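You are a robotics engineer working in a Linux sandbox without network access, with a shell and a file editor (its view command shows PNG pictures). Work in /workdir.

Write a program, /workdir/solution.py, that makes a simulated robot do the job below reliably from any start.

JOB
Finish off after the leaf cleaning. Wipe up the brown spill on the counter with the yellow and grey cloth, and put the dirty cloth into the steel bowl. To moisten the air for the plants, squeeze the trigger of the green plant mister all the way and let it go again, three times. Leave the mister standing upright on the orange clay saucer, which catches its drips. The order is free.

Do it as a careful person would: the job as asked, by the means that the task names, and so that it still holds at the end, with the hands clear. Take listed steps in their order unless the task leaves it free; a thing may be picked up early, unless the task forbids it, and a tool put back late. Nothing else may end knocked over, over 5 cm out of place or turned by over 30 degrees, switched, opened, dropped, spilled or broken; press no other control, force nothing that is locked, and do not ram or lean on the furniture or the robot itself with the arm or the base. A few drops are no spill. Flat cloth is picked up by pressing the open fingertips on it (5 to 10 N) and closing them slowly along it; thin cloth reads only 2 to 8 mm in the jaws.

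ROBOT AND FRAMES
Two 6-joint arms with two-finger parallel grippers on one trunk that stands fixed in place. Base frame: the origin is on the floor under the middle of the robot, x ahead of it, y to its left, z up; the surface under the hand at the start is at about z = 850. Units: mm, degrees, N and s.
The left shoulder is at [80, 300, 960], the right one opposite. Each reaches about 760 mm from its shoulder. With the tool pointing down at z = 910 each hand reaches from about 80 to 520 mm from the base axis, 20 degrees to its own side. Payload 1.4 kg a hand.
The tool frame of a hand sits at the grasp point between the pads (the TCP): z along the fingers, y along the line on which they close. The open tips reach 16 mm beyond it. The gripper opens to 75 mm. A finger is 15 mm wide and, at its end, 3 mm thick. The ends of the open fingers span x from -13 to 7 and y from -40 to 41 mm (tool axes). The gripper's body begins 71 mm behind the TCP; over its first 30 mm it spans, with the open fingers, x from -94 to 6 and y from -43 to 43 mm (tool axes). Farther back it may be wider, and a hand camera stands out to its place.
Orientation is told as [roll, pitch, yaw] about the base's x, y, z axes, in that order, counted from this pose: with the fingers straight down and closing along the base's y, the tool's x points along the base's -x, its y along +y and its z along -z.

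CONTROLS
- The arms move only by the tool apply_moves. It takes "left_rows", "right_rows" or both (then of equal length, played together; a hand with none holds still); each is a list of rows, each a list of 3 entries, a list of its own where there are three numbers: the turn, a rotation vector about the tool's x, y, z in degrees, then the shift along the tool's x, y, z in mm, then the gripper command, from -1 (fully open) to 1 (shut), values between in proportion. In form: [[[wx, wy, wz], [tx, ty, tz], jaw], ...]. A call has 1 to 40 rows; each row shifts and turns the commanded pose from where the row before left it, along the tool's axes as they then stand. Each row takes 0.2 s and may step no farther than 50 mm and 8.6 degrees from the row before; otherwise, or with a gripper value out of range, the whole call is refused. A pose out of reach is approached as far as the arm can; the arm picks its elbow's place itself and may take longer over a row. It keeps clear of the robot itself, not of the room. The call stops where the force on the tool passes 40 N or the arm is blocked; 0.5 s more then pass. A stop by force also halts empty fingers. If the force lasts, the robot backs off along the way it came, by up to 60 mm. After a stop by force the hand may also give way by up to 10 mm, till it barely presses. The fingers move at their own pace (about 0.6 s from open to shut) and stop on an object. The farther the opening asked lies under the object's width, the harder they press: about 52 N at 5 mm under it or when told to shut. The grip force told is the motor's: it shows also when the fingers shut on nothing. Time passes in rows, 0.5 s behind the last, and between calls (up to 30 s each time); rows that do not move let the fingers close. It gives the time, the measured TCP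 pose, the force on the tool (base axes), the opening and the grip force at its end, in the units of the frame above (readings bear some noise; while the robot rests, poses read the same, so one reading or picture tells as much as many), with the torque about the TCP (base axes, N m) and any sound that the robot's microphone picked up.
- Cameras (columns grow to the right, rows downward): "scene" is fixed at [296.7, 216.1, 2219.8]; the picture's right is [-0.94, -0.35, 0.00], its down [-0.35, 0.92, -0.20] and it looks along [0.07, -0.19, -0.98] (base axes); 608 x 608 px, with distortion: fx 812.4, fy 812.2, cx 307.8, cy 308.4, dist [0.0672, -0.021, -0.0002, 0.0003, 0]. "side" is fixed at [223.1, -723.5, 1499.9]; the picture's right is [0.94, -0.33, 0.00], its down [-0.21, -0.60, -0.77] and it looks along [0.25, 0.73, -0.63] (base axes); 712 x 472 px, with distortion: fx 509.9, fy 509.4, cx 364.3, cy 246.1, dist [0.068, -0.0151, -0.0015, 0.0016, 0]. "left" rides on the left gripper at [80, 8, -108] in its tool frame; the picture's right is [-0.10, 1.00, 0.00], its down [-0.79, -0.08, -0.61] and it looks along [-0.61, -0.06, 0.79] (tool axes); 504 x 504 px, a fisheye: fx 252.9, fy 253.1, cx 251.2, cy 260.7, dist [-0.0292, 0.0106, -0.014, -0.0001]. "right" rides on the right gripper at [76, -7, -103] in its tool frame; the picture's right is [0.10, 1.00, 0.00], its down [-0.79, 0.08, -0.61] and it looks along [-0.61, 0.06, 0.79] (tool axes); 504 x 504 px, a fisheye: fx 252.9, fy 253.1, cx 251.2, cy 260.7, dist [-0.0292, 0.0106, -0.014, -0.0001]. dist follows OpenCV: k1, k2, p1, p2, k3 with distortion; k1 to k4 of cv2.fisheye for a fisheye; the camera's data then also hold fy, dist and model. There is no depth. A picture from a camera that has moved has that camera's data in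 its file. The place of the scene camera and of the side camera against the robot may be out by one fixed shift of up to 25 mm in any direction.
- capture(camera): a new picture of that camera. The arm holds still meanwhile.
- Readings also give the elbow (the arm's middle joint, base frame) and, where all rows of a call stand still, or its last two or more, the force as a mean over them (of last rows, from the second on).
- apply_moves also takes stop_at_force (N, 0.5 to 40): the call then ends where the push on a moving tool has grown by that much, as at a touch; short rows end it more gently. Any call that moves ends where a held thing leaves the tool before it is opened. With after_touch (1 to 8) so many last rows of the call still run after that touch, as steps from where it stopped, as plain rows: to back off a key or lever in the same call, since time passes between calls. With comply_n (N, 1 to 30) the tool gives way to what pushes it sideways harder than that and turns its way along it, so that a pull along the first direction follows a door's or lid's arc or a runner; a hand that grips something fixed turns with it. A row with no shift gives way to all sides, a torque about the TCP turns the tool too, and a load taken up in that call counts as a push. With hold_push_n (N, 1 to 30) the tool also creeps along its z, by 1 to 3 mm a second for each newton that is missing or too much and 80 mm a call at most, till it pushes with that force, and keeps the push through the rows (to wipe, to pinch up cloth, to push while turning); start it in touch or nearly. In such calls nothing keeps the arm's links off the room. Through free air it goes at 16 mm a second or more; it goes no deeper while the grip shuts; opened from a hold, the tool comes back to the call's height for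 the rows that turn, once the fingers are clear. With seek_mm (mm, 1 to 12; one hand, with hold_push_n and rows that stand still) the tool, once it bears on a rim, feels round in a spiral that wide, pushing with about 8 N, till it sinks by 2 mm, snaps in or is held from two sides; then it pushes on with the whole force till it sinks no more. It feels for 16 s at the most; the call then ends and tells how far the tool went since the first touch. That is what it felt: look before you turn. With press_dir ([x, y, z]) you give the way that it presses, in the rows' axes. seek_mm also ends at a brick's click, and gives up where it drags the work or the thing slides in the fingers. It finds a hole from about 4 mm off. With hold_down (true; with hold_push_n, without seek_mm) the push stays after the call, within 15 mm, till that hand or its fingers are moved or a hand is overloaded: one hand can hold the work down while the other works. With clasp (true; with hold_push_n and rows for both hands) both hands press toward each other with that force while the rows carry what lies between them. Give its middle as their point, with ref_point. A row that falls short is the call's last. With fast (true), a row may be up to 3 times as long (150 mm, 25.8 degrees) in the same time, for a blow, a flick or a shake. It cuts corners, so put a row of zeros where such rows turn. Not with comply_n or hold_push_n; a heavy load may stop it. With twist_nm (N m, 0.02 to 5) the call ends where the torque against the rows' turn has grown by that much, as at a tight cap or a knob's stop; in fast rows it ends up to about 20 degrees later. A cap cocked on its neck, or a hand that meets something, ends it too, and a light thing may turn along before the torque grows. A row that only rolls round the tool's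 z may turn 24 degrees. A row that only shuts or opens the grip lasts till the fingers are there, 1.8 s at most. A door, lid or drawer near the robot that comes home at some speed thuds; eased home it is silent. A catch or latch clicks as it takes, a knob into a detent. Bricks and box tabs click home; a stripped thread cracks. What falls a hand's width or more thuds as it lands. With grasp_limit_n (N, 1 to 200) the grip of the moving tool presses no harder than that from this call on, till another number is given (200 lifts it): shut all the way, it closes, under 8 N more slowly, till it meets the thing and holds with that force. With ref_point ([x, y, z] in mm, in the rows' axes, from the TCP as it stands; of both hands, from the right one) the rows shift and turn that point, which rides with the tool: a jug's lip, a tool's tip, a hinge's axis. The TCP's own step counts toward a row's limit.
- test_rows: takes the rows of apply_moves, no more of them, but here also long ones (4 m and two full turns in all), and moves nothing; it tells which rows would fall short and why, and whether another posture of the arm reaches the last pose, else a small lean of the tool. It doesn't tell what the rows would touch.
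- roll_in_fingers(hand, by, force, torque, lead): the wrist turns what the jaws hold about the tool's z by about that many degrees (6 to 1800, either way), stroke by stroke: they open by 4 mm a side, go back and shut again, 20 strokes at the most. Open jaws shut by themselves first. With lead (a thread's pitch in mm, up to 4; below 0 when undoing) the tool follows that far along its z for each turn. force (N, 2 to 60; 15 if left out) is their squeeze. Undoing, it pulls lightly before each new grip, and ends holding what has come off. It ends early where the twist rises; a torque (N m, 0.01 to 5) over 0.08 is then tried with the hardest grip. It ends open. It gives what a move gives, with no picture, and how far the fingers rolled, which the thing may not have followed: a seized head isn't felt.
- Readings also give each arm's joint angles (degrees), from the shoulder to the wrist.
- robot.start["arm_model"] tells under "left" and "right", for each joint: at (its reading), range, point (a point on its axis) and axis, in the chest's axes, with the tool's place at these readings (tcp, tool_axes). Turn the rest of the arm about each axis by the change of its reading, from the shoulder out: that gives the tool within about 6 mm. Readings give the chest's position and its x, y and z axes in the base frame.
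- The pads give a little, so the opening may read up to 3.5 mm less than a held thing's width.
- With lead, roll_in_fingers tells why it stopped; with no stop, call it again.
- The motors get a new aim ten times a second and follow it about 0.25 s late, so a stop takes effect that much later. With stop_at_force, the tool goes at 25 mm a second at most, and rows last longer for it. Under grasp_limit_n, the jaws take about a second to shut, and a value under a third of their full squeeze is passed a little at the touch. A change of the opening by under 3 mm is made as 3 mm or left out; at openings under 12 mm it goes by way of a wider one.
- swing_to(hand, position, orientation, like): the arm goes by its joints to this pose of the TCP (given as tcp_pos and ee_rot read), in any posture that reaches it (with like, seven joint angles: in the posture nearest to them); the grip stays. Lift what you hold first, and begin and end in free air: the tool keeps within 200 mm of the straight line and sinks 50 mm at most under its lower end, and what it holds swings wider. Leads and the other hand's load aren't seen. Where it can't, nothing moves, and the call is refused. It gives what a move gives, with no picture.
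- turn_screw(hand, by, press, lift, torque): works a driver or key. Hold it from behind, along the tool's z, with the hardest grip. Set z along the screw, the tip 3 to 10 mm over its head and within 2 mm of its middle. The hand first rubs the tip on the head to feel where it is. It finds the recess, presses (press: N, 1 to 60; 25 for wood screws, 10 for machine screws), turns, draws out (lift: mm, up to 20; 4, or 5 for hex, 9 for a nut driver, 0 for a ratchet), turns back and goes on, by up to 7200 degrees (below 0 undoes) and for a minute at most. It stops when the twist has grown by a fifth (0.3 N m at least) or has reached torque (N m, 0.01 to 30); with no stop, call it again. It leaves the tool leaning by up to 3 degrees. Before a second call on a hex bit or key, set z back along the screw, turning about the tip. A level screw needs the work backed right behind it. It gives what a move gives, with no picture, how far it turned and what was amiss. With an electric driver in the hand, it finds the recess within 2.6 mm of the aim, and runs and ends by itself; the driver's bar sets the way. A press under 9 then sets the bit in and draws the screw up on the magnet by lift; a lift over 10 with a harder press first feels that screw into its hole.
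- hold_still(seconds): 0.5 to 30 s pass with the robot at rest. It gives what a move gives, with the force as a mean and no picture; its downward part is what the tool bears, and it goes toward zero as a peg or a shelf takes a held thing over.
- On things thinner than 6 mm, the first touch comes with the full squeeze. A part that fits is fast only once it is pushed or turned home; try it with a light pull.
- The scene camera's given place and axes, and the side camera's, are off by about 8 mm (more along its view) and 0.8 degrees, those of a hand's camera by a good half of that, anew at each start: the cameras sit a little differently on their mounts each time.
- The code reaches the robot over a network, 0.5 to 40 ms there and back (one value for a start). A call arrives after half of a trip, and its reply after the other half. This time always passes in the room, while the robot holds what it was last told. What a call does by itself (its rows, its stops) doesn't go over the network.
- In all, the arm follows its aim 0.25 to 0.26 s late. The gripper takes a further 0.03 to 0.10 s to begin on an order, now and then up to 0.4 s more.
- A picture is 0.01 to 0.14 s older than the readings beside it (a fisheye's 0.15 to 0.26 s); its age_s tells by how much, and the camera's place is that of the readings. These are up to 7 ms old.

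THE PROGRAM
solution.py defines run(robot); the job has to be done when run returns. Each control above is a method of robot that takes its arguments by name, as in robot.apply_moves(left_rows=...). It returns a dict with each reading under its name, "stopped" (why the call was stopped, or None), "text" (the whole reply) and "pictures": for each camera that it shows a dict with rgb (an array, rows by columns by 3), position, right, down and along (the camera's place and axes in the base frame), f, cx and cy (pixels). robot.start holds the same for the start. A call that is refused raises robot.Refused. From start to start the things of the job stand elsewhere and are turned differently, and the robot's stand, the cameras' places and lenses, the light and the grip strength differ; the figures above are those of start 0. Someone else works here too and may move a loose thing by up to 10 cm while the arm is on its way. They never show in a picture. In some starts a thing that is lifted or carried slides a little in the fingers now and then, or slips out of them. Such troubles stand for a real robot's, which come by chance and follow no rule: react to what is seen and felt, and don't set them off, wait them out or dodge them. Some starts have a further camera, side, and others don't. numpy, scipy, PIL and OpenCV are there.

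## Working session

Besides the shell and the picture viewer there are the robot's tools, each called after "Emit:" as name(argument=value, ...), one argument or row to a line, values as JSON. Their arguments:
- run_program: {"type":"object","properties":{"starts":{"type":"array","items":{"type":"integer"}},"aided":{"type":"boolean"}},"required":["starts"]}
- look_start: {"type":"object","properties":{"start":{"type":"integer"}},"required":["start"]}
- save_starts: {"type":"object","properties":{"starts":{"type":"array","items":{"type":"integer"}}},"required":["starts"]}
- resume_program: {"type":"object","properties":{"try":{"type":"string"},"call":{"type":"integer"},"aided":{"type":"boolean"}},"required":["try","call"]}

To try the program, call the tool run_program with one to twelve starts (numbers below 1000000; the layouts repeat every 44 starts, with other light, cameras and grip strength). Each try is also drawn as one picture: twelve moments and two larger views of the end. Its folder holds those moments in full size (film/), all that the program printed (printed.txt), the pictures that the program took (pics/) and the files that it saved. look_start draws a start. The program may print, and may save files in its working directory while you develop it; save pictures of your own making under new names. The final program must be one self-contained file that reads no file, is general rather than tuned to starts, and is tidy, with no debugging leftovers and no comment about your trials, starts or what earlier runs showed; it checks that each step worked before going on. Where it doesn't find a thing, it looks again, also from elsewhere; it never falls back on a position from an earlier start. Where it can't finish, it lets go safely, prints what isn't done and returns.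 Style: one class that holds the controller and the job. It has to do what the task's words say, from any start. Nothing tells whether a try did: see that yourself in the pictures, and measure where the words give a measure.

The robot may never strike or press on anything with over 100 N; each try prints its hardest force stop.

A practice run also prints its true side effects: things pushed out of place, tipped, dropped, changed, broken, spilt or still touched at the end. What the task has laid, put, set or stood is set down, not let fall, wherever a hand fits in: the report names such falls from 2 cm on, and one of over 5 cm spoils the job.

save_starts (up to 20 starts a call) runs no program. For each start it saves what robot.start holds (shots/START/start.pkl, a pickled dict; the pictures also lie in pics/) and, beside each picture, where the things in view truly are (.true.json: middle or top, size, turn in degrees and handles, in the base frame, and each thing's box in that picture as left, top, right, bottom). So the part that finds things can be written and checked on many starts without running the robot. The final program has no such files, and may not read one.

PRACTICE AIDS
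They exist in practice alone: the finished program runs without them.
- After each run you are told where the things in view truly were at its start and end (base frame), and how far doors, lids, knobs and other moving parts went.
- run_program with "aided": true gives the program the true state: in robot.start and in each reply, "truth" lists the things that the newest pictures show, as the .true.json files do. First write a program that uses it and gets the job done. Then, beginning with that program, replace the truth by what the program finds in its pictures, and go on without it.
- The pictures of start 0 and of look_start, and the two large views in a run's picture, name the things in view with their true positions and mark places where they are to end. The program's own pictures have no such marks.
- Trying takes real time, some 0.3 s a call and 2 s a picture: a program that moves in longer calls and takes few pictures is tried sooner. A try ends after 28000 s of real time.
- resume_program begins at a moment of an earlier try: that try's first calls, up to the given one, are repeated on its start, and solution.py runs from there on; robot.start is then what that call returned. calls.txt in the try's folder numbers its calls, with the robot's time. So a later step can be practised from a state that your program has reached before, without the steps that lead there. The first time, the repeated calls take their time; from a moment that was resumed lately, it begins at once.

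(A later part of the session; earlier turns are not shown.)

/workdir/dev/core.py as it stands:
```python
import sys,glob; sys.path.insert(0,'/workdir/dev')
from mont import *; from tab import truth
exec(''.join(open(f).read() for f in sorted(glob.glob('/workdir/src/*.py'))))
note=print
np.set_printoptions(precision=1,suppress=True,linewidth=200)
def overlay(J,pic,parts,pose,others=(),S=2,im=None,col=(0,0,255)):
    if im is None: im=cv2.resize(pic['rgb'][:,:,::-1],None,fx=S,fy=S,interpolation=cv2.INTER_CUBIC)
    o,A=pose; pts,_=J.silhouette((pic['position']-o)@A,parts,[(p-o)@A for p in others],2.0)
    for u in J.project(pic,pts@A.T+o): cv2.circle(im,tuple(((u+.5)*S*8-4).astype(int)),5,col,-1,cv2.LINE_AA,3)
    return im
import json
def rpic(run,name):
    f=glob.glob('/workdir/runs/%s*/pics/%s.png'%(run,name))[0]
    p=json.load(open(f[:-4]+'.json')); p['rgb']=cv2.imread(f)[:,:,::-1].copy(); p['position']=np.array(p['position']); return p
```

```bash
cd /workdir && cat src/70_cloth.py; cat dev/b.sh dev/e.py dev/dbg.py dev/jt.py dev/sm.py
```

```text
    # ---------------------------------------------------------------- the cloth

    def cloth_middle(self):
        return np.r_[self.cloth.mean(0), COUNTER]

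    def choose_pinch(self, hand, middle, tilts=(10, 20, 30, 35), near=None):
        """Merit, tilt and yaw of the best pinch there: closing along the cloth's length, and at a yaw near that one."""
        short = np.linalg.eigh(np.cov(self.cloth.T))[1][:, 0]
        across = np.degrees(np.arctan2(short[1], short[0]))
        choices = []
        for tilt, yaw in itertools.product(tilts, self.bearing(hand, middle) + np.arange(-90, 91, 10)):
            way = [self.tool_pose(middle + height * UP, tilt, yaw) for height in (CLOTH_HOVER, CLOTH_TOUCH)]
            skew = abs((yaw - across + 90) % 180 - 90)
            cost = 0.1 * skew + 0.1 * tilt + (0 if near is None else 0.1 * abs(yaw - near))
            choices.append((self.ease(hand, way) - cost, tilt, yaw))
        return max(choices)

    def plan_pinch(self, hand, **wishes):
        """Merit, tilt, yaw and place of the best pinch, which is as near to the cloth's middle as the arm allows."""
        middle = self.cloth_middle()
        plans = [(*self.choose_pinch(hand, middle, **wishes), middle)]
        if plans[0][0] < 15:
            for reach, angle in itertools.product((25, 50), range(0, 360, 45)):
                place = middle + self.turn(angle * UP) @ [reach, 0, 0]
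                if (np.linalg.norm(self.cloth - place[:2], axis=1) < 20).sum() * PLAN_STEP ** 2 > 1100:
                    merit, tilt, yaw = self.choose_pinch(hand, place, **wishes)
                    plans.append((merit - 0.15 * reach, tilt, yaw, place))
        return max(plans, key=lambda plan: plan[0])

    def press(self, hand, force, pose):
        """Press down at a pose with this force, or with as much of it as the arm can without seeming blocked."""
        shifts = self.jacobian(hand, pose)[:3]
        give = np.linalg.norm(shifts @ (SOFTNESS * shifts[2]))
        self.bear(hand, -min(force, 0.85 * LONGEST_LAG / give), pose, step=7)

    def pinch_cloth(self, hand, **wishes):
        """Press the open fingertips on the cloth and shut them; returns the pose there, or None."""
        self.opening[hand] = FULL_OPENING
        for _ in range(5):
            merit, tilt, yaw, planned = self.plan_pinch(hand, **wishes)
            way = self.clear_way(hand, self.tool_pose(planned + CLOTH_HOVER * UP, tilt, yaw))
            if merit < -5 or way is None:
                return None
            if not self.follow(hand, way):
                continue
            seen = self.find_cloth(self.look(hand), near=planned)
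            if seen is None:
                return None
            self.cloth = seen
            merit, tilt, yaw, place = self.plan_pinch(hand, tilts=(tilt,), near=yaw)
            position, axes = self.tool_pose(place + CLOTH_TOUCH * UP, tilt, yaw)
            note('   cloth by hand', place - planned, len(self.cloth), merit, tilt, yaw)
            if (np.linalg.norm(place - planned) < 35
                    and self.ease(hand, [self.pose(hand), (position + 25 * UP, axes)]) > min(merit, 20) - 8):
                break
        else:
            return None
        self.settle(hand, (position + 25 * UP, axes), within=4, tries=2, step=20)
        self.press(hand, PINCH_FORCE / 2, (position, axes))
        position[2] = self.pose(hand)[0][2]
        for _ in range(3):
            self.press(hand, PINCH_FORCE, (position, axes))
            note('   pressed', self.pose(hand)[0] - position, position, self.load[hand], self.lag(hand))
            if self.set_opening(hand, 0, rows=12, rest=2):
                break
            self.opening[hand] = self.readings[hand + '_opening']
        note('   pinched', self.readings[hand + '_opening'], self.pose(hand)[0] - position)
        if self.holding_cloth(hand):
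            return position, axes
        self.let_go_cloth(hand)
        return None

    def holding_cloth(self, hand):
        return self.readings[hand + '_opening'] > 1.2

    def let_go_cloth(self, hand, rise=CLOTH_HOVER):
        self.trim[hand][:] = 0
        position, axes = self.pose(hand)
        self.bear(hand, 0.0, (position, axes))
        self.set_opening(hand, 50, rows=4, rest=1)
        self.move(hand, (np.r_[position[:2], max(position[2], COUNTER + rise)], axes), step=20)

    def plan_wipe(self, hand):
        """Tilt, yaw and the far ends of three strokes that take the cloth over the whole spill."""
        points = np.c_[PLAN[self.spill], np.full(self.spill.sum(), COUNTER + CLOTH_TOUCH)]
        middle = (points.min(0) + points.max(0)) / 2
        plans = []
        for tilt, yaw in itertools.product((25, 35), range(-120, -29, 10) if hand == LEFT else range(30, 121, 10)):
            ahead, aside = self.turn(yaw * UP).T[:2]
            far = ((points - middle) @ ahead).max()
            ends, lacking = [], 0
            for lane in (0, -25, 25):
                for short in range(0, 121, 10):
                    end = middle + lane * aside + (far - short) * ahead
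                    if self.ease(hand, [self.tool_pose(end, tilt, yaw)]) >= 22:
                        break
                ends.append(end)
                lacking += short / 3
            start = middle - 130 * ahead
            merit = self.ease(hand, [self.tool_pose(start, tilt, yaw)]) - 0.5 * lacking - 0.5 * abs(abs(yaw) - 90)
            plans.append((merit, tilt, yaw, start, ends))
        return max(plans, key=lambda plan: plan[0])

    def drag(self, hand, height, tilt, yaw, *places):
        """Slide the pinched cloth through these places; tells whether it is still held."""
        self.move(hand, *(self.tool_pose([*place[:2], height], tilt, yaw) for place in places), step=20)
        return self.holding_cloth(hand)

    def spill_left(self, pic):
        """How many square mm of the spill's place look brown, and how many are hidden."""
        brown = self.brownness(pic)
        place = ndimage.binary_dilation(self.spill, iterations=4)
        around = ndimage.binary_dilation(self.spill, iterations=16) & ~place & np.isfinite(brown)
        level = np.median(brown[around]) if around.any() else 0.0
        seen = ndimage.binary_erosion(np.isfinite(brown), iterations=2)
        return ((brown > level + 0.035) & seen & place).sum() * PLAN_STEP ** 2, (self.spill & ~seen).sum() * PLAN_STEP ** 2

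    def hand_over_place(self, hand, tilt, yaw):
        """Where this hand can leave the cloth so that the other one reaches it, about as far in as it lay."""
        def merit(place):
            beyond = place + 20 * self.unit((place - self.base[self.other(hand)]) * LEVEL)
            reach = min(self.ease(hand, [self.tool_pose(place + CLOTH_TOUCH * UP, tilt, yaw)]),
                        self.choose_pinch(self.other(hand), beyond, tilts=(20, 35))[0])
            return reach + 0.1 * min(np.linalg.norm(place - self.bowl), 280) - abs(place - middle) @ [0.1, 0.03, 0]

        middle = np.array([np.clip(self.cloth_middle()[0], 420, 520), 0, COUNTER])
        return max((middle + [x, y, 0] for x in (-60, -30, 0) for y in range(-90, 121, 30)), key=merit)

    def wipe_strokes(self, hand, pinch):
        """Slide the pinched cloth over the spill, lane by lane; tells whether the spill is gone."""
        height, yaw = pinch[0][2], self.yaw_of(pinch[1])
        self.press(hand, WIPE_FORCE, pinch)
        for _ in range(3):
            for lane in range(3):
                self.refresh(self.look('scene'), 'bowl')
                _, tilt, yaw, start, ends = self.plan_wipe(hand)
                if not self.drag(hand, height, tilt, yaw, start, ends[lane], start):
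                    return False
            if not self.drag(hand, height, tilt, yaw, start - self.turn(yaw * UP) @ [50, 0, 0]):
                return False
            if self.spill_gone():
                self.drag(hand, height, tilt, yaw, self.hand_over_place(hand, tilt, yaw))
                return True
        return False

    def spill_gone(self):
        brown, hidden = self.spill_left(self.look('scene'))
        return brown < 40 and hidden < 0.25 * self.spill.sum() * PLAN_STEP ** 2

    def wipe(self):
        if self.spill is None:
            self.survey('spill')
        for _ in range(5):
            self.survey('cloth', 'bowl')
            _, tilt, yaw, _, _ = self.plan_wipe(LEFT)
            pinch = self.pinch_cloth(LEFT, tilts=(tilt,), near=yaw)
            wiped = pinch is not None and self.wipe_strokes(LEFT, pinch)
            if pinch is not None:
                self.let_go_cloth(LEFT)
            self.park(LEFT)
            if wiped:
                return
        raise Unfinished('the spill is not wiped up')

    def bowl_way(self, hand):
        """The best way down into the bowl: its merit and its poses."""
        ways = []
        bearing = self.bearing(hand, self.bowl)
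        for tilt, shift, low in itertools.product((0, 8, 16, 24, 32), range(-20, 41, 10), (45, 55, 65, 80)):
            place = self.bowl + self.turn(bearing * UP) @ [shift, 0, 0]
            way = [self.tool_pose(self.bowl + CLOTH_CLEAR * UP, 70, bearing), self.tool_pose(place + 200 * UP, 42, bearing),
                   self.tool_pose(place + 130 * UP, max(tilt, 15), bearing), self.tool_pose(place + low * UP, tilt, bearing)]
            ways.append((self.ease(hand, way[-1:], enough=32) - 0.3 * low - 0.05 * abs(shift), way))
        ways = sorted(ways, key=lambda way: -way[0])[:12]
        return max(((merit + self.ease(hand, way, enough=25), way) for merit, way in ways), key=lambda way: way[0])

    def cloth_in_bowl(self):
        """Whether the cloth shows through the bowl's mouth and nowhere else."""
        eye = np.array(self.robot.start['pictures']['scene']['position'])
        at_rim = self.cloth + (eye[:2] - self.cloth) * (BOWL_HEIGHT - 10) / (eye[2] - COUNTER - 10)
        return np.mean(np.linalg.norm(at_rim - self.bowl[:2], axis=1) < BOWL_RADIUS) > 0.98

    def carry_cloth(self, hand, pinch):
        """Lift the pinched cloth, lower it into the bowl and let it go there."""
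        position, axes = pinch
        self.bear(hand, CLOTH_WEIGHT, (position + 40 * UP, axes))
        if not self.holding_cloth(hand):
            return self.let_go_cloth(hand)
        raised = [max(position[0], self.bowl[0] - 20), position[1], COUNTER + CLOTH_CLEAR]
        self.move(hand, self.tool_pose(raised, 75, self.yaw_of(axes)), step=25)
        for _ in range(3):
            self.refresh(self.look('scene'), 'bowl')
            way = self.bowl_way(hand)[1]
            if not self.holding_cloth(hand) or np.linalg.norm(way[0][0] - self.pose(hand)[0]) < 20:
                break
            self.move(hand, way[0], step=25)
        if not self.holding_cloth(hand):
            return self.set_opening(hand, FULL_OPENING)
        self.move(hand, *way[1:], step=20)
        self.let_go_cloth(hand, rise=0)
        self.move(hand, *way[2:0:-1], step=25)

    def pass_cloth(self):
        """Slide the cloth with the left hand to where the right one reaches it."""
        pinch = self.pinch_cloth(LEFT)
        if pinch is not None:
            tilt, yaw = self.tilt_of(pinch[1]), self.yaw_of(pinch[1])
            self.press(LEFT, WIPE_FORCE, pinch)
            self.drag(LEFT, pinch[0][2], tilt, yaw, self.hand_over_place(LEFT, tilt, yaw))
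            self.let_go_cloth(LEFT)
        self.park(LEFT)

    def stow_cloth(self):
        for _ in range(6):
            self.survey('cloth', 'bowl')
            if self.cloth_in_bowl():
                return
            pinch = self.pinch_cloth(RIGHT) if self.plan_pinch(RIGHT)[0] >= 3 else None
            if pinch is not None:
                self.carry_cloth(RIGHT, pinch)
            self.park(RIGHT)
            if pinch is None:
                self.pass_cloth()
        raise Unfinished('the cloth is not in the bowl')

#!/bin/sh
cd /workdir; cat src/[0-8]*.py dev/dbg.py ${1:-dev/e.py} > solution.py; python -m py_compile solution.py

def run(robot):
    import time
    S=Spy(robot); J=LeafCareFinish(S); t=time.process_time()
    trace(J,S,'sight_mister approach_mister enclose_mister squeeze grip_mister hoist carry_way let_go_mister on_saucer staging_place pinch_cloth plan_wipe spill_left bowl_way hand_over_place cloth_in_bowl attempt'.split())
    try: J.finish()
    finally:
        S.save()
        print('calls',S.n,'t',J.readings['time_s'],'cpu %.0f'%(time.process_time()-t),'clicks',sum('click' in r.get('text','') for _,_,r in S.log),'stops',[(i+1,r['stopped'][:30]) for i,(_,_,r) in enumerate(S.log) if r.get('stopped')][:4],'reach',[i+1 for i,(_,_,r) in enumerate(S.log) if 'out of reach' in r.get('text','')][:6],'heard',[(i+1,l[7:30]) for i,(_,_,r) in enumerate(S.log) for l in r.get('text','').split('\n') if l.startswith('heard') and 'click' not in l])

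import pickle
np.set_printoptions(precision=1,suppress=True,linewidth=200)
LOG=[]
def note(*a): LOG.append(' '.join(str(x) for x in a))
class Spy:
    def __init__(s,robot):
        s.r=robot; s.start=robot.start; s.Refused=robot.Refused; s.T={}; s.n=0; s.k=0; s.tr(robot.start); s.log=[]
    def tr(s,r):
        for t in r.get('truth',[]): s.T[t['name']]=t
    def __getattr__(s,k):
        f=getattr(s.r,k)
        def g(**kw):
            r=f(**kw); s.n+=1; s.tr(r); s.log.append((k,kw,r))
            extra=[l[:100] for l in r.get('text','').split('\n') if l.startswith(('heard','stopped')) or 'out of reach' in l]
            if extra or r.get('stopped'): note('   #%d'%s.n,r.get('stopped'),extra)
            return r
        return g
    def mis(s):
        m=s.T['plant mister']; return 'true %s yaw %s tilt %s trig %s'%(m['centre'],m['yaw'],m['tilt'],s.T['trigger of the mister']['now'])
    def save(s):
        pickle.dump([(k,kw,{a:b for a,b in r.items() if a!='pictures'}|{'pictures':{c:{a:b for a,b in p.items() if a!='rgb'} for c,p in r.get('pictures',{}).items()}}) for k,kw,r in s.log],open('log.pkl','wb')); open('notes.txt','w').write('\n'.join(LOG)+'\n')
def draw(J,name):
    pic,share,strength,(o,A),hidden=J.dbg; G,Lb,W=J.mister_parts(); S=2
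    im=cv2.resize(pic['rgb'][:,:,::-1],None,fx=S,fy=S,interpolation=cv2.INTER_CUBIC)
    for parts,oth,O,B,col in ((G+Lb+W,[(p-o)@A for p in hidden],o,A,(0,0,255)),(hidden[:4],[],np.zeros(3),np.eye(3),(255,255,0))):
        pts,_=J.silhouette((pic['position']-O)@B,parts,oth,2.5)
        for u in J.project(pic,pts@B.T+O): cv2.circle(im,tuple(((u+.5)*S*8-4).astype(int)),6,col,-1,cv2.LINE_AA,3)
    cv2.imwrite('fit_%s.png'%name,im[:800,250:750])
def trace(J,S,names):
    def fmt(v):
        if isinstance(v,tuple) and len(v)==2 and getattr(v[1],'shape',0)==(3,3): return '%s/%s'%(v[0],J.turn_vector(v[1]))
        if isinstance(v,(tuple,list)): return '('+' '.join(fmt(x) for x in v[:4])+')'
        if isinstance(v,(float,np.floating)): return '%.1f'%v
        if isinstance(v,dict): return '.'
        if isinstance(v,np.ndarray) and v.size>9: return 'arr'
        return str(v)
    for n in names:
        def wrap(n,f):
            def g(*a,**k):
                r=f(*a,**k)
                if n=='sight_mister':
                    S.k+=1; draw(J,'%02d'%S.k); P,R=J.pose(a[0]); o,A=J.dbg[3]
                    note('#%d'%S.n,'fit',S.k,a[0][0],'%.2f'%J.dbg[1],'foot',o,'rot',J.turn_vector(A@J.turn(-90*UP)),'edge',A.T@(P+R@EDGE_POINT-o),'op',J.readings[a[0]+'_opening'],S.mis() if S.T else '')
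                else: note('#%d'%S.n,n,*[fmt(x) for x in a if isinstance(x,str)],'->',fmt(r))
                return r
            return g
        setattr(J,n,wrap(n,getattr(J,n)))
exec(open('/workdir/dev/core.py').read())
import pickle
run,h,a,b=sys.argv[1],sys.argv[2],int(sys.argv[3]),int(sys.argv[4])
class R: pass
r=R(); r.start=load(int(run.split('start')[1])%44); J=LeafCareFinish(r)
L=pickle.load(open('/workdir/runs/%s/log.pkl'%run,'rb'))
def ang(pose):
    p,ax,sp=J.joints(h,pose); u=J.unit(p[2]-p[1]); f=J.unit(p[3]-p[2]); l=J.unit(p[4]-p[3]); el=lambda v:np.degrees(np.arctan2(v[2],np.hypot(*v[:2])))
    return np.array([90-el(u),el(u)-el(f)+13.8,el(f)-el(l)-13.8,sp])
cmd=J.pose(h)
for i,(k,kw,rr) in enumerate(L[:b]):
    if h+'_rows' in kw:
        for w,t,_ in kw[h+'_rows']: cmd=(cmd[0]+cmd[1]@t,cmd[1]@J.turn(w))
    if h+'_tcp_pos' not in rr: continue
    me=(np.array(rr[h+'_tcp_pos']),J.attitude(*rr[h+'_ee_rot']))
    if i+1>=a: print(i+1,k[:4],'cmd',cmd[0],ang(cmd),'meas',me[0],ang(me),'read',np.array(rr[h+'_joint angles'])[[1,3,4]],'OOR' if 'out of reach' in rr['text'] else '',rr['stopped'] or '')
    if rr['stopped']: cmd=me
import pickle,sys,glob,re,os,numpy as np
# sm.py RUN : events of each start (things nudged, mister tilts, stops)
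for d in sorted(glob.glob('/workdir/runs/%s*'%sys.argv[1])):
    if not os.path.exists(d+'/log.pkl'): print(d,'no log'); continue
    L=pickle.load(open(d+'/log.pkl','rb')); N=open(d+'/notes.txt').read().split('\n')
    marks=[(int(l.split()[0][1:]),l.split()[1]) for l in N if re.match(r'#\d+ (?!fit)',l)]
    nxt=lambda i:next((n for k,n in marks if k>=i),'')
    print(os.path.basename(d),'calls',len(L),'approaches',sum(n=='approach_mister' for _,n in marks),'lifts',sum(n in('lift_mister','grip_mister') for _,n in marks),'pinches',sum(n=='pinch_cloth' for _,n in marks))
    last={}
    for i,(k,kw,r) in enumerate(L,1):
        if r.get('stopped'): print('   #%d'%i,nxt(i),r['stopped'][:150])
        for l in r.get('text','').split('\n'):
            if (l.startswith('heard') and 'click' not in l) or 'out of reach' in l: print('   #%d'%i,nxt(i),l[:120])
        for t in r.get('truth',[]):
            n=t['name']
            if n in('steel mixing bowl','plant saucer'):
                c=np.r_[t['centre'],t['yaw']]
                if n in last and (np.linalg.norm((c-last[n])[:3])>2.5 or abs((c[3]-last[n][3]+180)%360-180)>2.5): print('   #%d'%i,nxt(i),n[-6:],last[n],'->',c,t['tilt'])
                last[n]=c
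            if n=='plant mister' and t['tilt']>15 and last.get(n)!=t['tilt']: print('   #%d'%i,nxt(i),'mister tilt',t['tilt'],t['centre']); last[n]=t['tilt']
```

```bash
cd /workdir && grep -n "hoist\|grip_mister\|blocked" runs/034_start113/notes.txt | cut -c1-220 | head -60; cat dev/rows.py; ls runs | tail -20
```

```text
55:#79 grip_mister right -> True
56:   #82 stopped in row 1 (right hand): the arm was blocked; the commanded pose is now the measured one ['stopped in row 1 (right hand): the arm was blocked; the commanded pose is now the measured one']
57:   #84 stopped in row 1 (right hand): the arm was blocked; the commanded pose is now the measured one ['stopped in row 1 (right hand): the arm was blocked; the commanded pose is now the measured one']
58:   #87 stopped in row 1 (right hand): the arm was blocked; the commanded pose is now the measured one ['stopped in row 1 (right hand): the arm was blocked; the commanded pose is now the measured one']
59:   #90 stopped in row 1 (right hand): the arm was blocked; the commanded pose is now the measured one ['stopped in row 1 (right hand): the arm was blocked; the commanded pose is now the measured one']
60:#90 hoist right -> False
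87:#128 grip_mister right -> True
88:   #132 stopped in row 1 (right hand): the arm was blocked; the commanded pose is now the measured one ['stopped in row 1 (right hand): the arm was blocked; the commanded pose is now the measured one']
89:   #134 stopped in row 1 (right hand): the arm was blocked; the commanded pose is now the measured one ['stopped in row 1 (right hand): the arm was blocked; the commanded pose is now the measured one']
90:   #136 stopped in row 1 (right hand): the arm was blocked; the commanded pose is now the measured one ['stopped in row 1 (right hand): the arm was blocked; the commanded pose is now the measured one']
91:   #138 stopped in row 1 (right hand): the arm was blocked; the commanded pose is now the measured one ['stopped in row 1 (right hand): the arm was blocked; the commanded pose is now the measured one']
92:#138 hoist right -> False
119:#176 grip_mister right -> True
120:   #180 stopped in row 1 (right hand): the arm was blocked; the commanded pose is now the measured one ['stopped in row 1 (right hand): the arm was blocked; the commanded pose is now the measured one']
121:   #184 stopped in row 1 (right hand): the arm was blocked; the commanded pose is now the measured one ['stopped in row 1 (right hand): the arm was blocked; the commanded pose is now the measured one']
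122:   #186 stopped in row 1 (right hand): the arm was blocked; the commanded pose is now the measured one ['stopped in row 1 (right hand): the arm was blocked; the commanded pose is now the measured one']
123:   #189 stopped in row 1 (right hand): the arm was blocked; the commanded pose is now the measured one ['stopped in row 1 (right hand): the arm was blocked; the commanded pose is now the measured one']
124:#189 hoist right -> False
155:#238 grip_mister right -> True
156:   #242 stopped in row 1 (right hand): the arm was blocked; the commanded pose is now the measured one ['stopped in row 1 (right hand): the arm was blocked; the commanded pose is now the measured one']
157:   #245 stopped in row 1 (right hand): the arm was blocked; the commanded pose is now the measured one ['stopped in row 1 (right hand): the arm was blocked; the commanded pose is now the measured one']
158:   #248 stopped in row 1 (right hand): the arm was blocked; the commanded pose is now the measured one ['stopped in row 1 (right hand): the arm was blocked; the commanded pose is now the measured one']
159:   #252 stopped in row 1 (right hand): the arm was blocked; the commanded pose is now the measured one ['stopped in row 1 (right hand): the arm was blocked; the commanded pose is now the measured one']
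160:#252 hoist right -> False
187:#290 grip_mister right -> True
188:   #294 stopped in row 1 (right hand): the arm was blocked; the commanded pose is now the measured one ['stopped in row 1 (right hand): the arm was blocked; the commanded pose is now the measured one']
189:   #298 stopped in row 1 (right hand): the arm was blocked; the commanded pose is now the measured one ['stopped in row 1 (right hand): the arm was blocked; the commanded pose is now the measured one']
190:   #300 stopped in row 1 (right hand): the arm was blocked; the commanded pose is now the measured one ['stopped in row 1 (right hand): the arm was blocked; the commanded pose is now the measured one']
191:   #303 stopped in row 1 (right hand): the arm was blocked; the commanded pose is now the measured one ['stopped in row 1 (right hand): the arm was blocked; the commanded pose is now the measured one']
192:#303 hoist right -> False
219:#340 grip_mister right -> True
220:   #344 stopped in row 1 (right hand): the arm was blocked; the commanded pose is now the measured one ['stopped in row 1 (right hand): the arm was blocked; the commanded pose is now the measured one']
221:   #346 stopped in row 1 (right hand): the arm was blocked; the commanded pose is now the measured one ['stopped in row 1 (right hand): the arm was blocked; the commanded pose is now the measured one']
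222:   #349 stopped in row 1 (right hand): the arm was blocked; the commanded pose is now the measured one ['stopped in row 1 (right hand): the arm was blocked; the commanded pose is now the measured one']
223:   #352 stopped in row 1 (right hand): the arm was blocked; the commanded pose is now the measured one ['stopped in row 1 (right hand): the arm was blocked; the commanded pose is now the measured one']
224:#352 hoist right -> False
251:#389 grip_mister right -> True
252:   #392 stopped in row 1 (right hand): the arm was blocked; the commanded pose is now the measured one ['stopped in row 1 (right hand): the arm was blocked; the commanded pose is now the measured one']
253:   #395 stopped in row 1 (right hand): the arm was blocked; the commanded pose is now the measured one ['stopped in row 1 (right hand): the arm was blocked; the commanded pose is now the measured one']
254:   #398 stopped in row 1 (right hand): the arm was blocked; the commanded pose is now the measured one ['stopped in row 1 (right hand): the arm was blocked; the commanded pose is now the measured one']
255:   #401 stopped in row 1 (right hand): the arm was blocked; the commanded pose is now the measured one ['stopped in row 1 (right hand): the arm was blocked; the commanded pose is now the measured one']
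256:#401 hoist right -> False
283:#438 grip_mister right -> True
284:   #442 stopped in row 1 (right hand): the arm was blocked; the commanded pose is now the measured one ['stopped in row 1 (right hand): the arm was blocked; the commanded pose is now the measured one']
285:   #444 stopped in row 1 (right hand): the arm was blocked; the commanded pose is now the measured one ['stopped in row 1 (right hand): the arm was blocked; the commanded pose is now the measured one']
286:   #448 stopped in row 1 (right hand): the arm was blocked; the commanded pose is now the measured one ['stopped in row 1 (right hand): the arm was blocked; the commanded pose is now the measured one']
287:   #451 stopped in row 1 (right hand): the arm was blocked; the commanded pose is now the measured one ['stopped in row 1 (right hand): the arm was blocked; the commanded pose is now the measured one']
288:#451 hoist right -> False
325:#517 grip_mister right -> True
326:   #519 stopped in row 1 (right hand): the arm was blocked; the commanded pose is now the measured one ['stopped in row 1 (right hand): the arm was blocked; the commanded pose is now the measured one']
327:   #522 stopped in row 1 (right hand): the arm was blocked; the commanded pose is now the measured one ['stopped in row 1 (right hand): the arm was blocked; the commanded pose is now the measured one']
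328:   #525 stopped in row 1 (right hand): the arm was blocked; the commanded pose is now the measured one ['stopped in row 1 (right hand): the arm was blocked; the commanded pose is now the measured one']
329:   #528 stopped in row 1 (right hand): the arm was blocked; the commanded pose is now the measured one ['stopped in row 1 (right hand): the arm was blocked; the commanded pose is now the measured one']
330:#528 hoist right -> False
358:#570 grip_mister right -> True
359:   #572 stopped in row 1 (right hand): the arm was blocked; the commanded pose is now the measured one ['stopped in row 1 (right hand): the arm was blocked; the commanded pose is now the measured one']
360:   #574 stopped in row 1 (right hand): the arm was blocked; the commanded pose is now the measured one ['stopped in row 1 (right hand): the arm was blocked; the commanded pose is now the measured one']
361:   #576 stopped in row 1 (right hand): the arm was blocked; the commanded pose is now the measured one ['stopped in row 1 (right hand): the arm was blocked; the commanded pose is now the measured one']
362:   #578 stopped in row 1 (right hand): the arm was blocked; the commanded pose is now the measured one ['stopped in row 1 (right hand): the arm was blocked; the commanded pose is now the measured one']
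363:#578 hoist right -> False
# rows.py RUN call : commanded poses of a call, rebuilt backward from the measured end pose
exec(open('/workdir/dev/core.py').read())
import pickle
L=pickle.load(open(glob.glob('/workdir/runs/'+sys.argv[1]+'*/log.pkl')[0],'rb')); n=int(sys.argv[2])
k,kw,r=L[n-1]; h='left' if 'left_rows' in kw else 'right'
class R: pass
rb=R(); rb.start=load(int(sys.argv[1].split('start')[1])%44); J=LeafCareFinish(rb)
prev=[x[2] for x in L[:n-1] if h+'_tcp_pos' in x[2]][-1]
T={}
for _,_,x in L[:n-1]:
    for t in x.get('truth',[]): T[t['name']]=t
J.bowl=np.r_[T['steel mixing bowl']['centre'][:2],850.]-(np.array(eval(sys.argv[3])) if len(sys.argv)>3 else 0)
P,A=np.array(prev[h+'_tcp_pos']),J.attitude(*prev[h+'_ee_rot'])
def show(P,A):
    joints=J.joints(h,(P,A))[0]; sh=np.linspace(0,1,9)[1:,None]
    pts=np.concatenate([*(a+sh*(b-a) for a,b in zip(joints[1:4],joints[2:5])),P+HAND_BALLS[:,:3]@A.T])
    g=J.from_bowl(pts)-np.r_[ARM_RADII,HAND_BALLS[:,3]]; i=np.argmin(g)
    print(P,'tilt %.0f yaw %.0f'%(J.tilt_of(A),J.yaw_of(A)),'gap %.0f'%g[i],'ball',i,pts[i])
show(P,A)
for w,t,j in kw[h+'_rows']:
    P=P+A@t; A=A@J.turn(w); show(P,A)
print('measured end',r[h+'_tcp_pos'])
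028_start85
028_start86
029_start72
029_start79
030_start72
030_start86
031_start113
031_start121
031_start123
031_start124
031_start125
031_start129
031_start130
031_start261
032_start113
033_start113
034_start113
034_start129
034_start157
034_start165
```

```bash
cd /workdir && diff dev/src_ctx8/60_mister.py src/60_mister.py; diff dev/src_ctx8/50_arm.py src/50_arm.py
```

```text
80c80,83
<         if not self.follow(hand, self.clear_way(hand, self.grip_on(self.mister, yaw, place, STAND_OFF))):
---
>         way = self.clear_way(hand, self.grip_on(self.mister, yaw, place, STAND_OFF))
>         if way is None:
>             raise Unfinished(f'the {hand} hand has no clear way to the mister')
>         if not self.follow(hand, way):
236c239
<             return self.way_cost(positions, room, 0.02) + 0.03 * heights.sum() + 0.1 * leans.sum() + 0.002 * turning
---
>             return self.way_cost(positions, room, 0.01) + 0.012 * heights.sum() + 0.04 * leans.sum() + 0.001 * turning
267c270
<     def bear(self, hand, weight, pose, step=12):
---
>     def bear(self, hand, weight, pose, step=12, rows=40):
269c272
<         return self.move(hand, pose, step=step)
---
>         return self.move(hand, pose, step=step, rows=rows)
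271,272c274,275
<     def lift_mister(self, hand):
<         """Shut the fingers on the collar and take the weight; tells whether the mister is held."""
---
>     def grip_mister(self, hand):
>         """Shut the fingers on the collar; tells whether the mister is held."""
277,280c280,292
<         position, axes = self.pose(hand)
<         self.bear(hand, MISTER_WEIGHT, (position, axes), step=18)
<         self.settle(hand, (position + CARRY_HEIGHT * UP, axes), within=3, tries=3, step=18)
<         return self.gripping(hand)
---
>         return True
> 
>     def hoist(self, hand):
>         """See to it that the arm bears the held mister well over the counter; tells whether it does."""
>         for _ in range(4):
>             position, axes = self.pose(hand)
>             height = (position + axes @ self.hold[0])[2] - COUNTER
>             if not self.gripping(hand) or (self.load[hand] and height > CARRY_HEIGHT / 2):
>                 return self.gripping(hand)
>             # The loaded arm trails so far that a call of several rows may end as blocked.
>             if self.bear(hand, MISTER_WEIGHT, (position, axes), step=25, rows=1):
>                 self.settle(hand, (position + max(CARRY_HEIGHT - height, 10) * UP, axes), 3, 3, step=18, rows=1)
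>         return False
322a335,336
>             if not self.hoist(hand):
>                 break
324,325d337
<             if not self.gripping(hand):
<                 return
342,346c354,357
<             if distance < (6 if self.lag(hand) < LONGEST_LAG else 10):
<                 if self.stand_mister(hand, self.stance_pose(hand, self.hold, spot, stance)):
<                     return
<                 self.load[hand] = MISTER_WEIGHT
<             self.settle(hand, over, within=3, tries=3, step=20)
---
>             if distance > (6 if self.lag(hand) < LONGEST_LAG else 10):
>                 self.settle(hand, over, within=3, tries=3, step=20)
>             elif self.stand_mister(hand, self.stance_pose(hand, self.hold, spot, stance)):
>                 return
429c440
<             if self.enclose_mister(hand, yaw, place) and self.lift_mister(hand):
---
>             if self.enclose_mister(hand, yaw, place) and self.grip_mister(hand):
140,141c140,141
<     def play(self, hand, commands, openings=None):
<         """Send the hand through these commanded poses, a row each; returns the last reply."""
---
>     def play(self, hand, commands, openings=None, rows=40):
>         """Send the hand through these commanded poses, in calls of so many rows; returns the last reply."""
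143,144c143,144
<         for first in range(0, len(commands), 40):
<             reply = self.send(hand, commands[first:first + 40], openings[first:first + 40])
---
>         for first in range(0, len(commands), rows):
>             reply = self.send(hand, commands[first:first + rows], openings[first:first + rows])
146c146,150
<                 self.resync(hand, reply['stopped'] or '')
---
>                 # The hand is now told to be where it has come to rest; after a stop the arm no longer holds up a load.
>                 self.trim[hand][:] = 0
>                 if reply['stopped'] or self.load[hand] < 1:
>                     self.load[hand] = 0.0
>                 self.command[hand] = self.aim(hand, self.pose(hand))
150,161d153
<     def resync(self, hand, stop):
<         """Take it that the hand is told to be where it has come to rest."""
<         self.trim[hand][:] = 0
<         if self.load[hand] < 1 or 'left the tool' in stop:
<             self.load[hand] = 0.0
<         if stop and self.load[hand]:
<             # A stop lets the arm sink under its load, perhaps onto something, so the load is taken up again first.
<             self.command[hand], (position, axes) = self.read_pose(hand), self.pose(hand)
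<             commands = self.between([self.command[hand], self.aim(hand, (position + 10 * UP, axes))], 25)
<             self.send(hand, commands, [self.opening[hand]] * len(commands))
<         self.command[hand] = self.aim(hand, self.pose(hand))
< 
178c170
<     def move(self, hand, *poses, step=40):
---
>     def move(self, hand, *poses, step=40, rows=40):
183c175
<         return not self.play(hand, self.between(commands, step))['stopped']
---
>         return not self.play(hand, self.between(commands, step), rows=rows)['stopped']
190c182
<     def settle(self, hand, pose, within=1.5, tries=4, step=40):
---
>     def settle(self, hand, pose, within, tries, **pace):
194c186
<             if not self.move(hand, pose, step=step) or np.linalg.norm(self.pose(hand)[0] - pose[0]) < within:
---
>             if not self.move(hand, pose, **pace) or np.linalg.norm(self.pose(hand)[0] - pose[0]) < within:
236c228
<         """Poses that take the empty hand to a goal, clear of things."""
---
>         """Poses that take the empty hand to a goal, clear of things, or None."""
254c246
<             raise Unfinished(f'the {hand} hand has no clear way')
---
>             return None
259c251,254
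<         if not self.move(hand, *self.clear_way(hand, goal)):
---
>         way = self.clear_way(hand, goal)
>         if way is None:
>             raise Unfinished(f'the {hand} hand has no clear way')
>         if not self.move(hand, *way):
```

```bash
cd /workdir && python dev/jt.py 034_start113 right 78 91; echo; python dev/jt.py 034_start157 right 70 110 | cut -c1-200; grep -n "hoist\|grip_mister\|blocked" runs/034_start157/notes.txt | cut -c1-100
```

```text
78 hold cmd [ 648.5   52.5 1017.1] [ 52.   70.6 -37.9  62.1] meas [ 646.8   52.7 1024.4] [ 51.3  70.7 -37.9  62.3] read [ 51.3  70.6 -37.9]  
80 appl cmd [ 647.9   52.7 1033.9] [ 51.   70.5 -39.3  61.8] meas [ 646.9   52.3 1025.5] [ 51.2  70.6 -37.8  62.2] read [ 51.2  70.5 -37.7]  
81 appl cmd [ 647.3   52.9 1050.6] [ 50.3  70.1 -40.5  61.1] meas [ 646.4   53.1 1027. ] [ 51.1  70.6 -37.9  62.1] read [ 51.1  70.5 -37.8]  
82 appl cmd [ 646.6   53.1 1067.3] [ 49.6  69.5 -41.7  59.8] meas [ 645.6   54.9 1025.2] [ 51.2  70.5 -37.6  61.9] read [ 51.3  70.4 -37.6]  stopped in row 1 (right hand): the arm was blocked; the commanded pose is now the measured one
83 appl cmd [ 645.2   54.9 1048.2] [ 50.1  70.2 -39.7  61.3] meas [ 646.2   54.3 1027. ] [ 51.2  70.4 -37.7  61.7] read [ 51.2  70.4 -37.7]  
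84 appl cmd [ 644.8   54.9 1071.1] [ 49.3  69.5 -41.6  59.7] meas [ 645.6   54.9 1025.5] [ 51.2  70.6 -37.9  62.2] read [ 51.3  70.5 -37.8]  stopped in row 1 (right hand): the arm was blocked; the commanded pose is now the measured one
85 appl cmd [ 645.2   54.9 1048.5] [ 50.1  70.4 -40.   61.6] meas [ 645.4   55.2 1027.3] [ 51.1  70.5 -37.9  62. ] read [ 51.1  70.5 -37.9]  
86 appl cmd [ 644.8   54.9 1071.5] [ 49.2  69.6 -41.9  60. ] meas [ 645.7   54.2 1028.7] [ 51.   70.7 -38.2  62.3] read [ 51.1  70.5 -38.1]  
87 appl cmd [ 643.8   54.4 1088.5] [ 47.9  68.1 -39.2  56.9] meas [ 646.2   55.2 1026.1] [ 51.1  69.4 -35.   59.5] read [ 51.1  69.3 -35. ]  stopped in row 1 (right hand): the arm was blocked; the commanded pose is now the measured one
88 appl cmd [ 645.9   55.2 1049.1] [ 50.   69.1 -37.1  58.9] meas [ 645.7   55.8 1027.9] [ 51.   69.4 -35.2  59.6] read [ 51.   69.3 -35.1]  
89 appl cmd [ 645.7   55.3 1072. ] [ 49.1  68.3 -38.9  57.4] meas [ 645.7   56.2 1031.2] [ 51.   69.2 -35.7  59.2] read [ 51.   69.2 -35.7]  
90 appl cmd [ 645.1   54.3 1088.8] [ 47.9  66.8 -36.3  54.2] meas [ 646.1   55.8 1026.3] [ 51.   68.4 -32.6  57.5] read [ 51.   68.3 -32.5]  stopped in row 1 (right hand): the arm was blocked; the commanded pose is now the measured one
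91 appl cmd [ 645.7   55.5 1036.2] [ 50.6  69.6 -36.7  60. ] meas [ 645.7   55.9 1027.1] [ 51.   69.2 -34.6  59.1] read [ 51.   69.1 -34.6]  

71 appl cmd [ 647.2   57.5 1044.7] [ 51.1  68.2 -37.4  57. ] meas [ 645.2   55.4 1026.9] [ 51.4  70.2 -37.8  61.2] read [ 51.4  70.1 -37.7]  
72 appl cmd [ 646.9   57.4 1061.4] [ 50.3  67.9 -39.   56.5] meas [ 645.2   55.6 1027.9] [ 51.4  70.  -37.7  60.9] read [ 51.3  70.  -37.7]  
73 appl cmd [ 646.6   57.2 1078.1] [ 49.7  67.4 -40.4  55.4] meas [ 645.7   55.9 1028.8] [ 51.3  70.  -37.9  60.9] read [ 51.3  70.  -37.8]  
74 appl cmd [ 645.4   56.3 1095.4] [ 48.4  65.8 -37.7  52.3] meas [ 645.1   57.6 1032.1] [ 51.   68.9 -35.3  58.5] read [ 51.   68.8 -35.3]  
75 appl cmd [ 644.3   55.4 1112.7] [ 47.3  63.9 -34.8  48.6] meas [ 645.3   55.7 1050.8] [ 49.6  67.4 -32.8  55.5] read [ 49.5  67.5 -32.9]  
76 appl cmd [ 643.2   54.5 1130.1] [ 46.4  61.6 -31.8  44.3] meas [ 644.6   56.8 1045.5] [ 49.6  65.4 -27.   51.5] read [ 49.6  65.4 -27. ]  stopped in row 1 (right hand): the arm was blocked; the com
77 appl cmd [ 644.2   56.6 1068.4] [ 48.4  65.2 -29.1  51. ] meas [ 644.2   57.1 1047.7] [ 49.5  66.  -28.6  52.6] read [ 49.5  66.  -28.6]  
78 appl cmd [ 643.9   56.4 1091.3] [ 47.6  64.4 -31.   49.5] meas [ 645.8   56.8 1058.3] [ 49.3  65.4 -29.7  51.5] read [ 49.4  65.3 -29.6]  
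79 appl cmd [ 643.8   56.9 1101.3] [ 47.3  62.5 -28.4  45.9] meas [ 647.2   57.7 1071. ] [ 49.1  63.5 -28.3  47.8] read [ 49.1  63.6 -28.3]  
80 appl cmd [ 643.7   57.4 1111.3] [ 47.   60.3 -25.8  42. ] meas [ 645.8   58.6 1077.4] [ 48.7  62.3 -26.   45.5] read [ 48.7  62.2 -26. ]  
81 appl cmd [ 644.4   55.7 1109. ] [ 47.1  60.  -24.8  41.5] meas [ 644.9   57.  1057.6] [ 49.1  62.2 -21.8  45.3] read [ 49.2  62.  -21.7]  stopped in row 1 (right hand): the arm was blocked; the com
82 appl cmd [ 644.4   56.7 1080.5] [ 48.   61.9 -23.9  44.8] meas [ 644.9   57.5 1060.3] [ 49.1  62.6 -23.3  46.1] read [ 49.1  62.5 -23.2]  
83 appl cmd [ 644.    56.3 1103.3] [ 47.1  61.1 -25.7  43.4] meas [ 645.5   58.4 1068.8] [ 48.9  62.6 -25.   46.1] read [ 49.   62.4 -24.9]  
84 appl cmd [ 645.    56.2 1110.9] [ 47.3  58.8 -22.9  39.2] meas [ 645.6   58.3 1076.8] [ 48.7  61.4 -23.8  43.8] read [ 48.7  61.3 -23.8]  
85 appl cmd [ 645.3   56.6 1109. ] [ 47.4  58.3 -21.9  38.4] meas [ 645.9   58.  1076.6] [ 48.7  61.  -23.   43.1] read [ 48.8  60.8 -22.9]  
86 appl cmd [ 645.1   56.9 1106.8] [ 47.5  57.9 -20.9  37.8] meas [ 645.2   58.5 1076.9] [ 48.7  60.3 -21.6  42. ] read [ 48.7  60.2 -21.5]  
87 hold cmd [ 645.1   56.9 1106.8] [ 47.5  57.9 -20.9  37.8] meas [ 645.6   57.8 1078.4] [ 48.6  60.2 -21.5  41.8] read [ 48.7  60.  -21.4]  
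90 appl cmd [ 697.1  -44.4 1120.7] [ 42.4  70.  -33.9  60.9] meas [ 698.6  -42.  1084.5] [ 44.   71.5 -32.8  64.1] read [ 44.   71.4 -32.7]  
92 appl cmd [ 743.4 -154.3 1118.3] [ 44.4  67.  -32.5  54.5] meas [ 742.8 -156.1 1098.8] [ 44.6  69.  -32.5  58.8] read [ 44.6  69.  -32.5]  
94 appl cmd [ 696.6 -225.1 1097.6] [ 42.4  71.2 -33.3  56.5] meas [ 695.2 -224.6 1077.8] [ 43.2  74.6 -37.6  58.1] read [ 43.2  74.6 -37.6]  
96 hold cmd [ 696.6 -225.1 1097.6] [ 42.4  71.2 -33.3  56.5] meas [ 695.3 -225.5 1077.9] [ 43.1  74.7 -37.6  58.4] read [ 43.2  74.6 -37.6]  
99 appl cmd [ 690.8 -233.7 1107.3] [ 40.7  71.9 -32.1  54.5] meas [ 693.8 -234.  1077.5] [ 43.2  74.4 -36.9  55.3] read [ 43.1  74.4 -36.8]  
100 appl cmd [ 690.4 -229.8 1106.1] [ 40.6  71.8 -31.1  54.4] meas [ 693.4 -232.5 1077.2] [ 43.   74.7 -37.   55.6] read [ 43.1  74.6 -36.9]  
101 appl cmd [ 691.  -229.7 1101.8] [ 40.8  71.6 -30.1  54.3] meas [ 693.2 -232.7 1074.9] [ 42.9  74.6 -35.5  55.5] read [ 42.9  74.6 -35.6]  
102 hold cmd [ 691.  -229.7 1101.8] [ 40.8  71.6 -30.1  54.3] meas [ 693.1 -232.7 1075. ] [ 42.8  74.6 -35.5  55.5] read [ 42.9  74.6 -35.6]  
105 appl cmd [ 695.7 -227.8 1060.4] [ 43.9  74.8 -34.8  54.5] meas [ 694.8 -230.  1053.7] [ 44.8  76.3 -39.4  54.9] read [ 44.8  76.3 -39.3]  
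106 appl cmd [ 696.5 -228.6 1052.3] [ 44.   74.9 -33.   55.6] meas [ 695.5 -229.9 1044.9] [ 45.1  76.6 -38.2  55.6] read [ 45.   76.6 -38.1]  
107 appl cmd [ 693.9 -229.1 1026.8] [ 46.   78.1 -38.9  54.6] meas [ 696.1 -228.6 1030.9] [ 47.1  78.1 -43.8  55.8] read [ 47.1  78.  -43.8]  
108 appl cmd [ 696.1 -228.6 1031. ] [ 47.1  78.1 -43.8  55.8] meas [ 697.1 -227.6 1031.6] [ 48.3  78.  -48.3  56.1] read [ 48.3  78.1 -48.4]  
109 appl cmd [ 696.1 -228.6 1031. ] [ 47.1  78.1 -43.8  55.8] meas [ 697.  -227.6 1031.6] [ 48.3  78.1 -48.4  56.1] read [ 48.3  78.1 -48.4]  
110 appl cmd [ 696.1 -228.6 1031. ] [ 47.1  78.1 -43.8  55.8] meas [ 697.4 -226.6 1037.2] [ 48.3  78.1 -50.2  56.9] read [ 48.3  78.  -50.1]  
53:#70 grip_mister right -> True
54:   #76 stopped in row 1 (right hand): the arm was blocked; the commanded pose is now the measured
55:   #81 stopped in row 1 (right hand): the arm was blocked; the commanded pose is now the measured
56:#86 hoist right -> True
64:#95 hoist right -> True
68:#101 hoist right -> True
```

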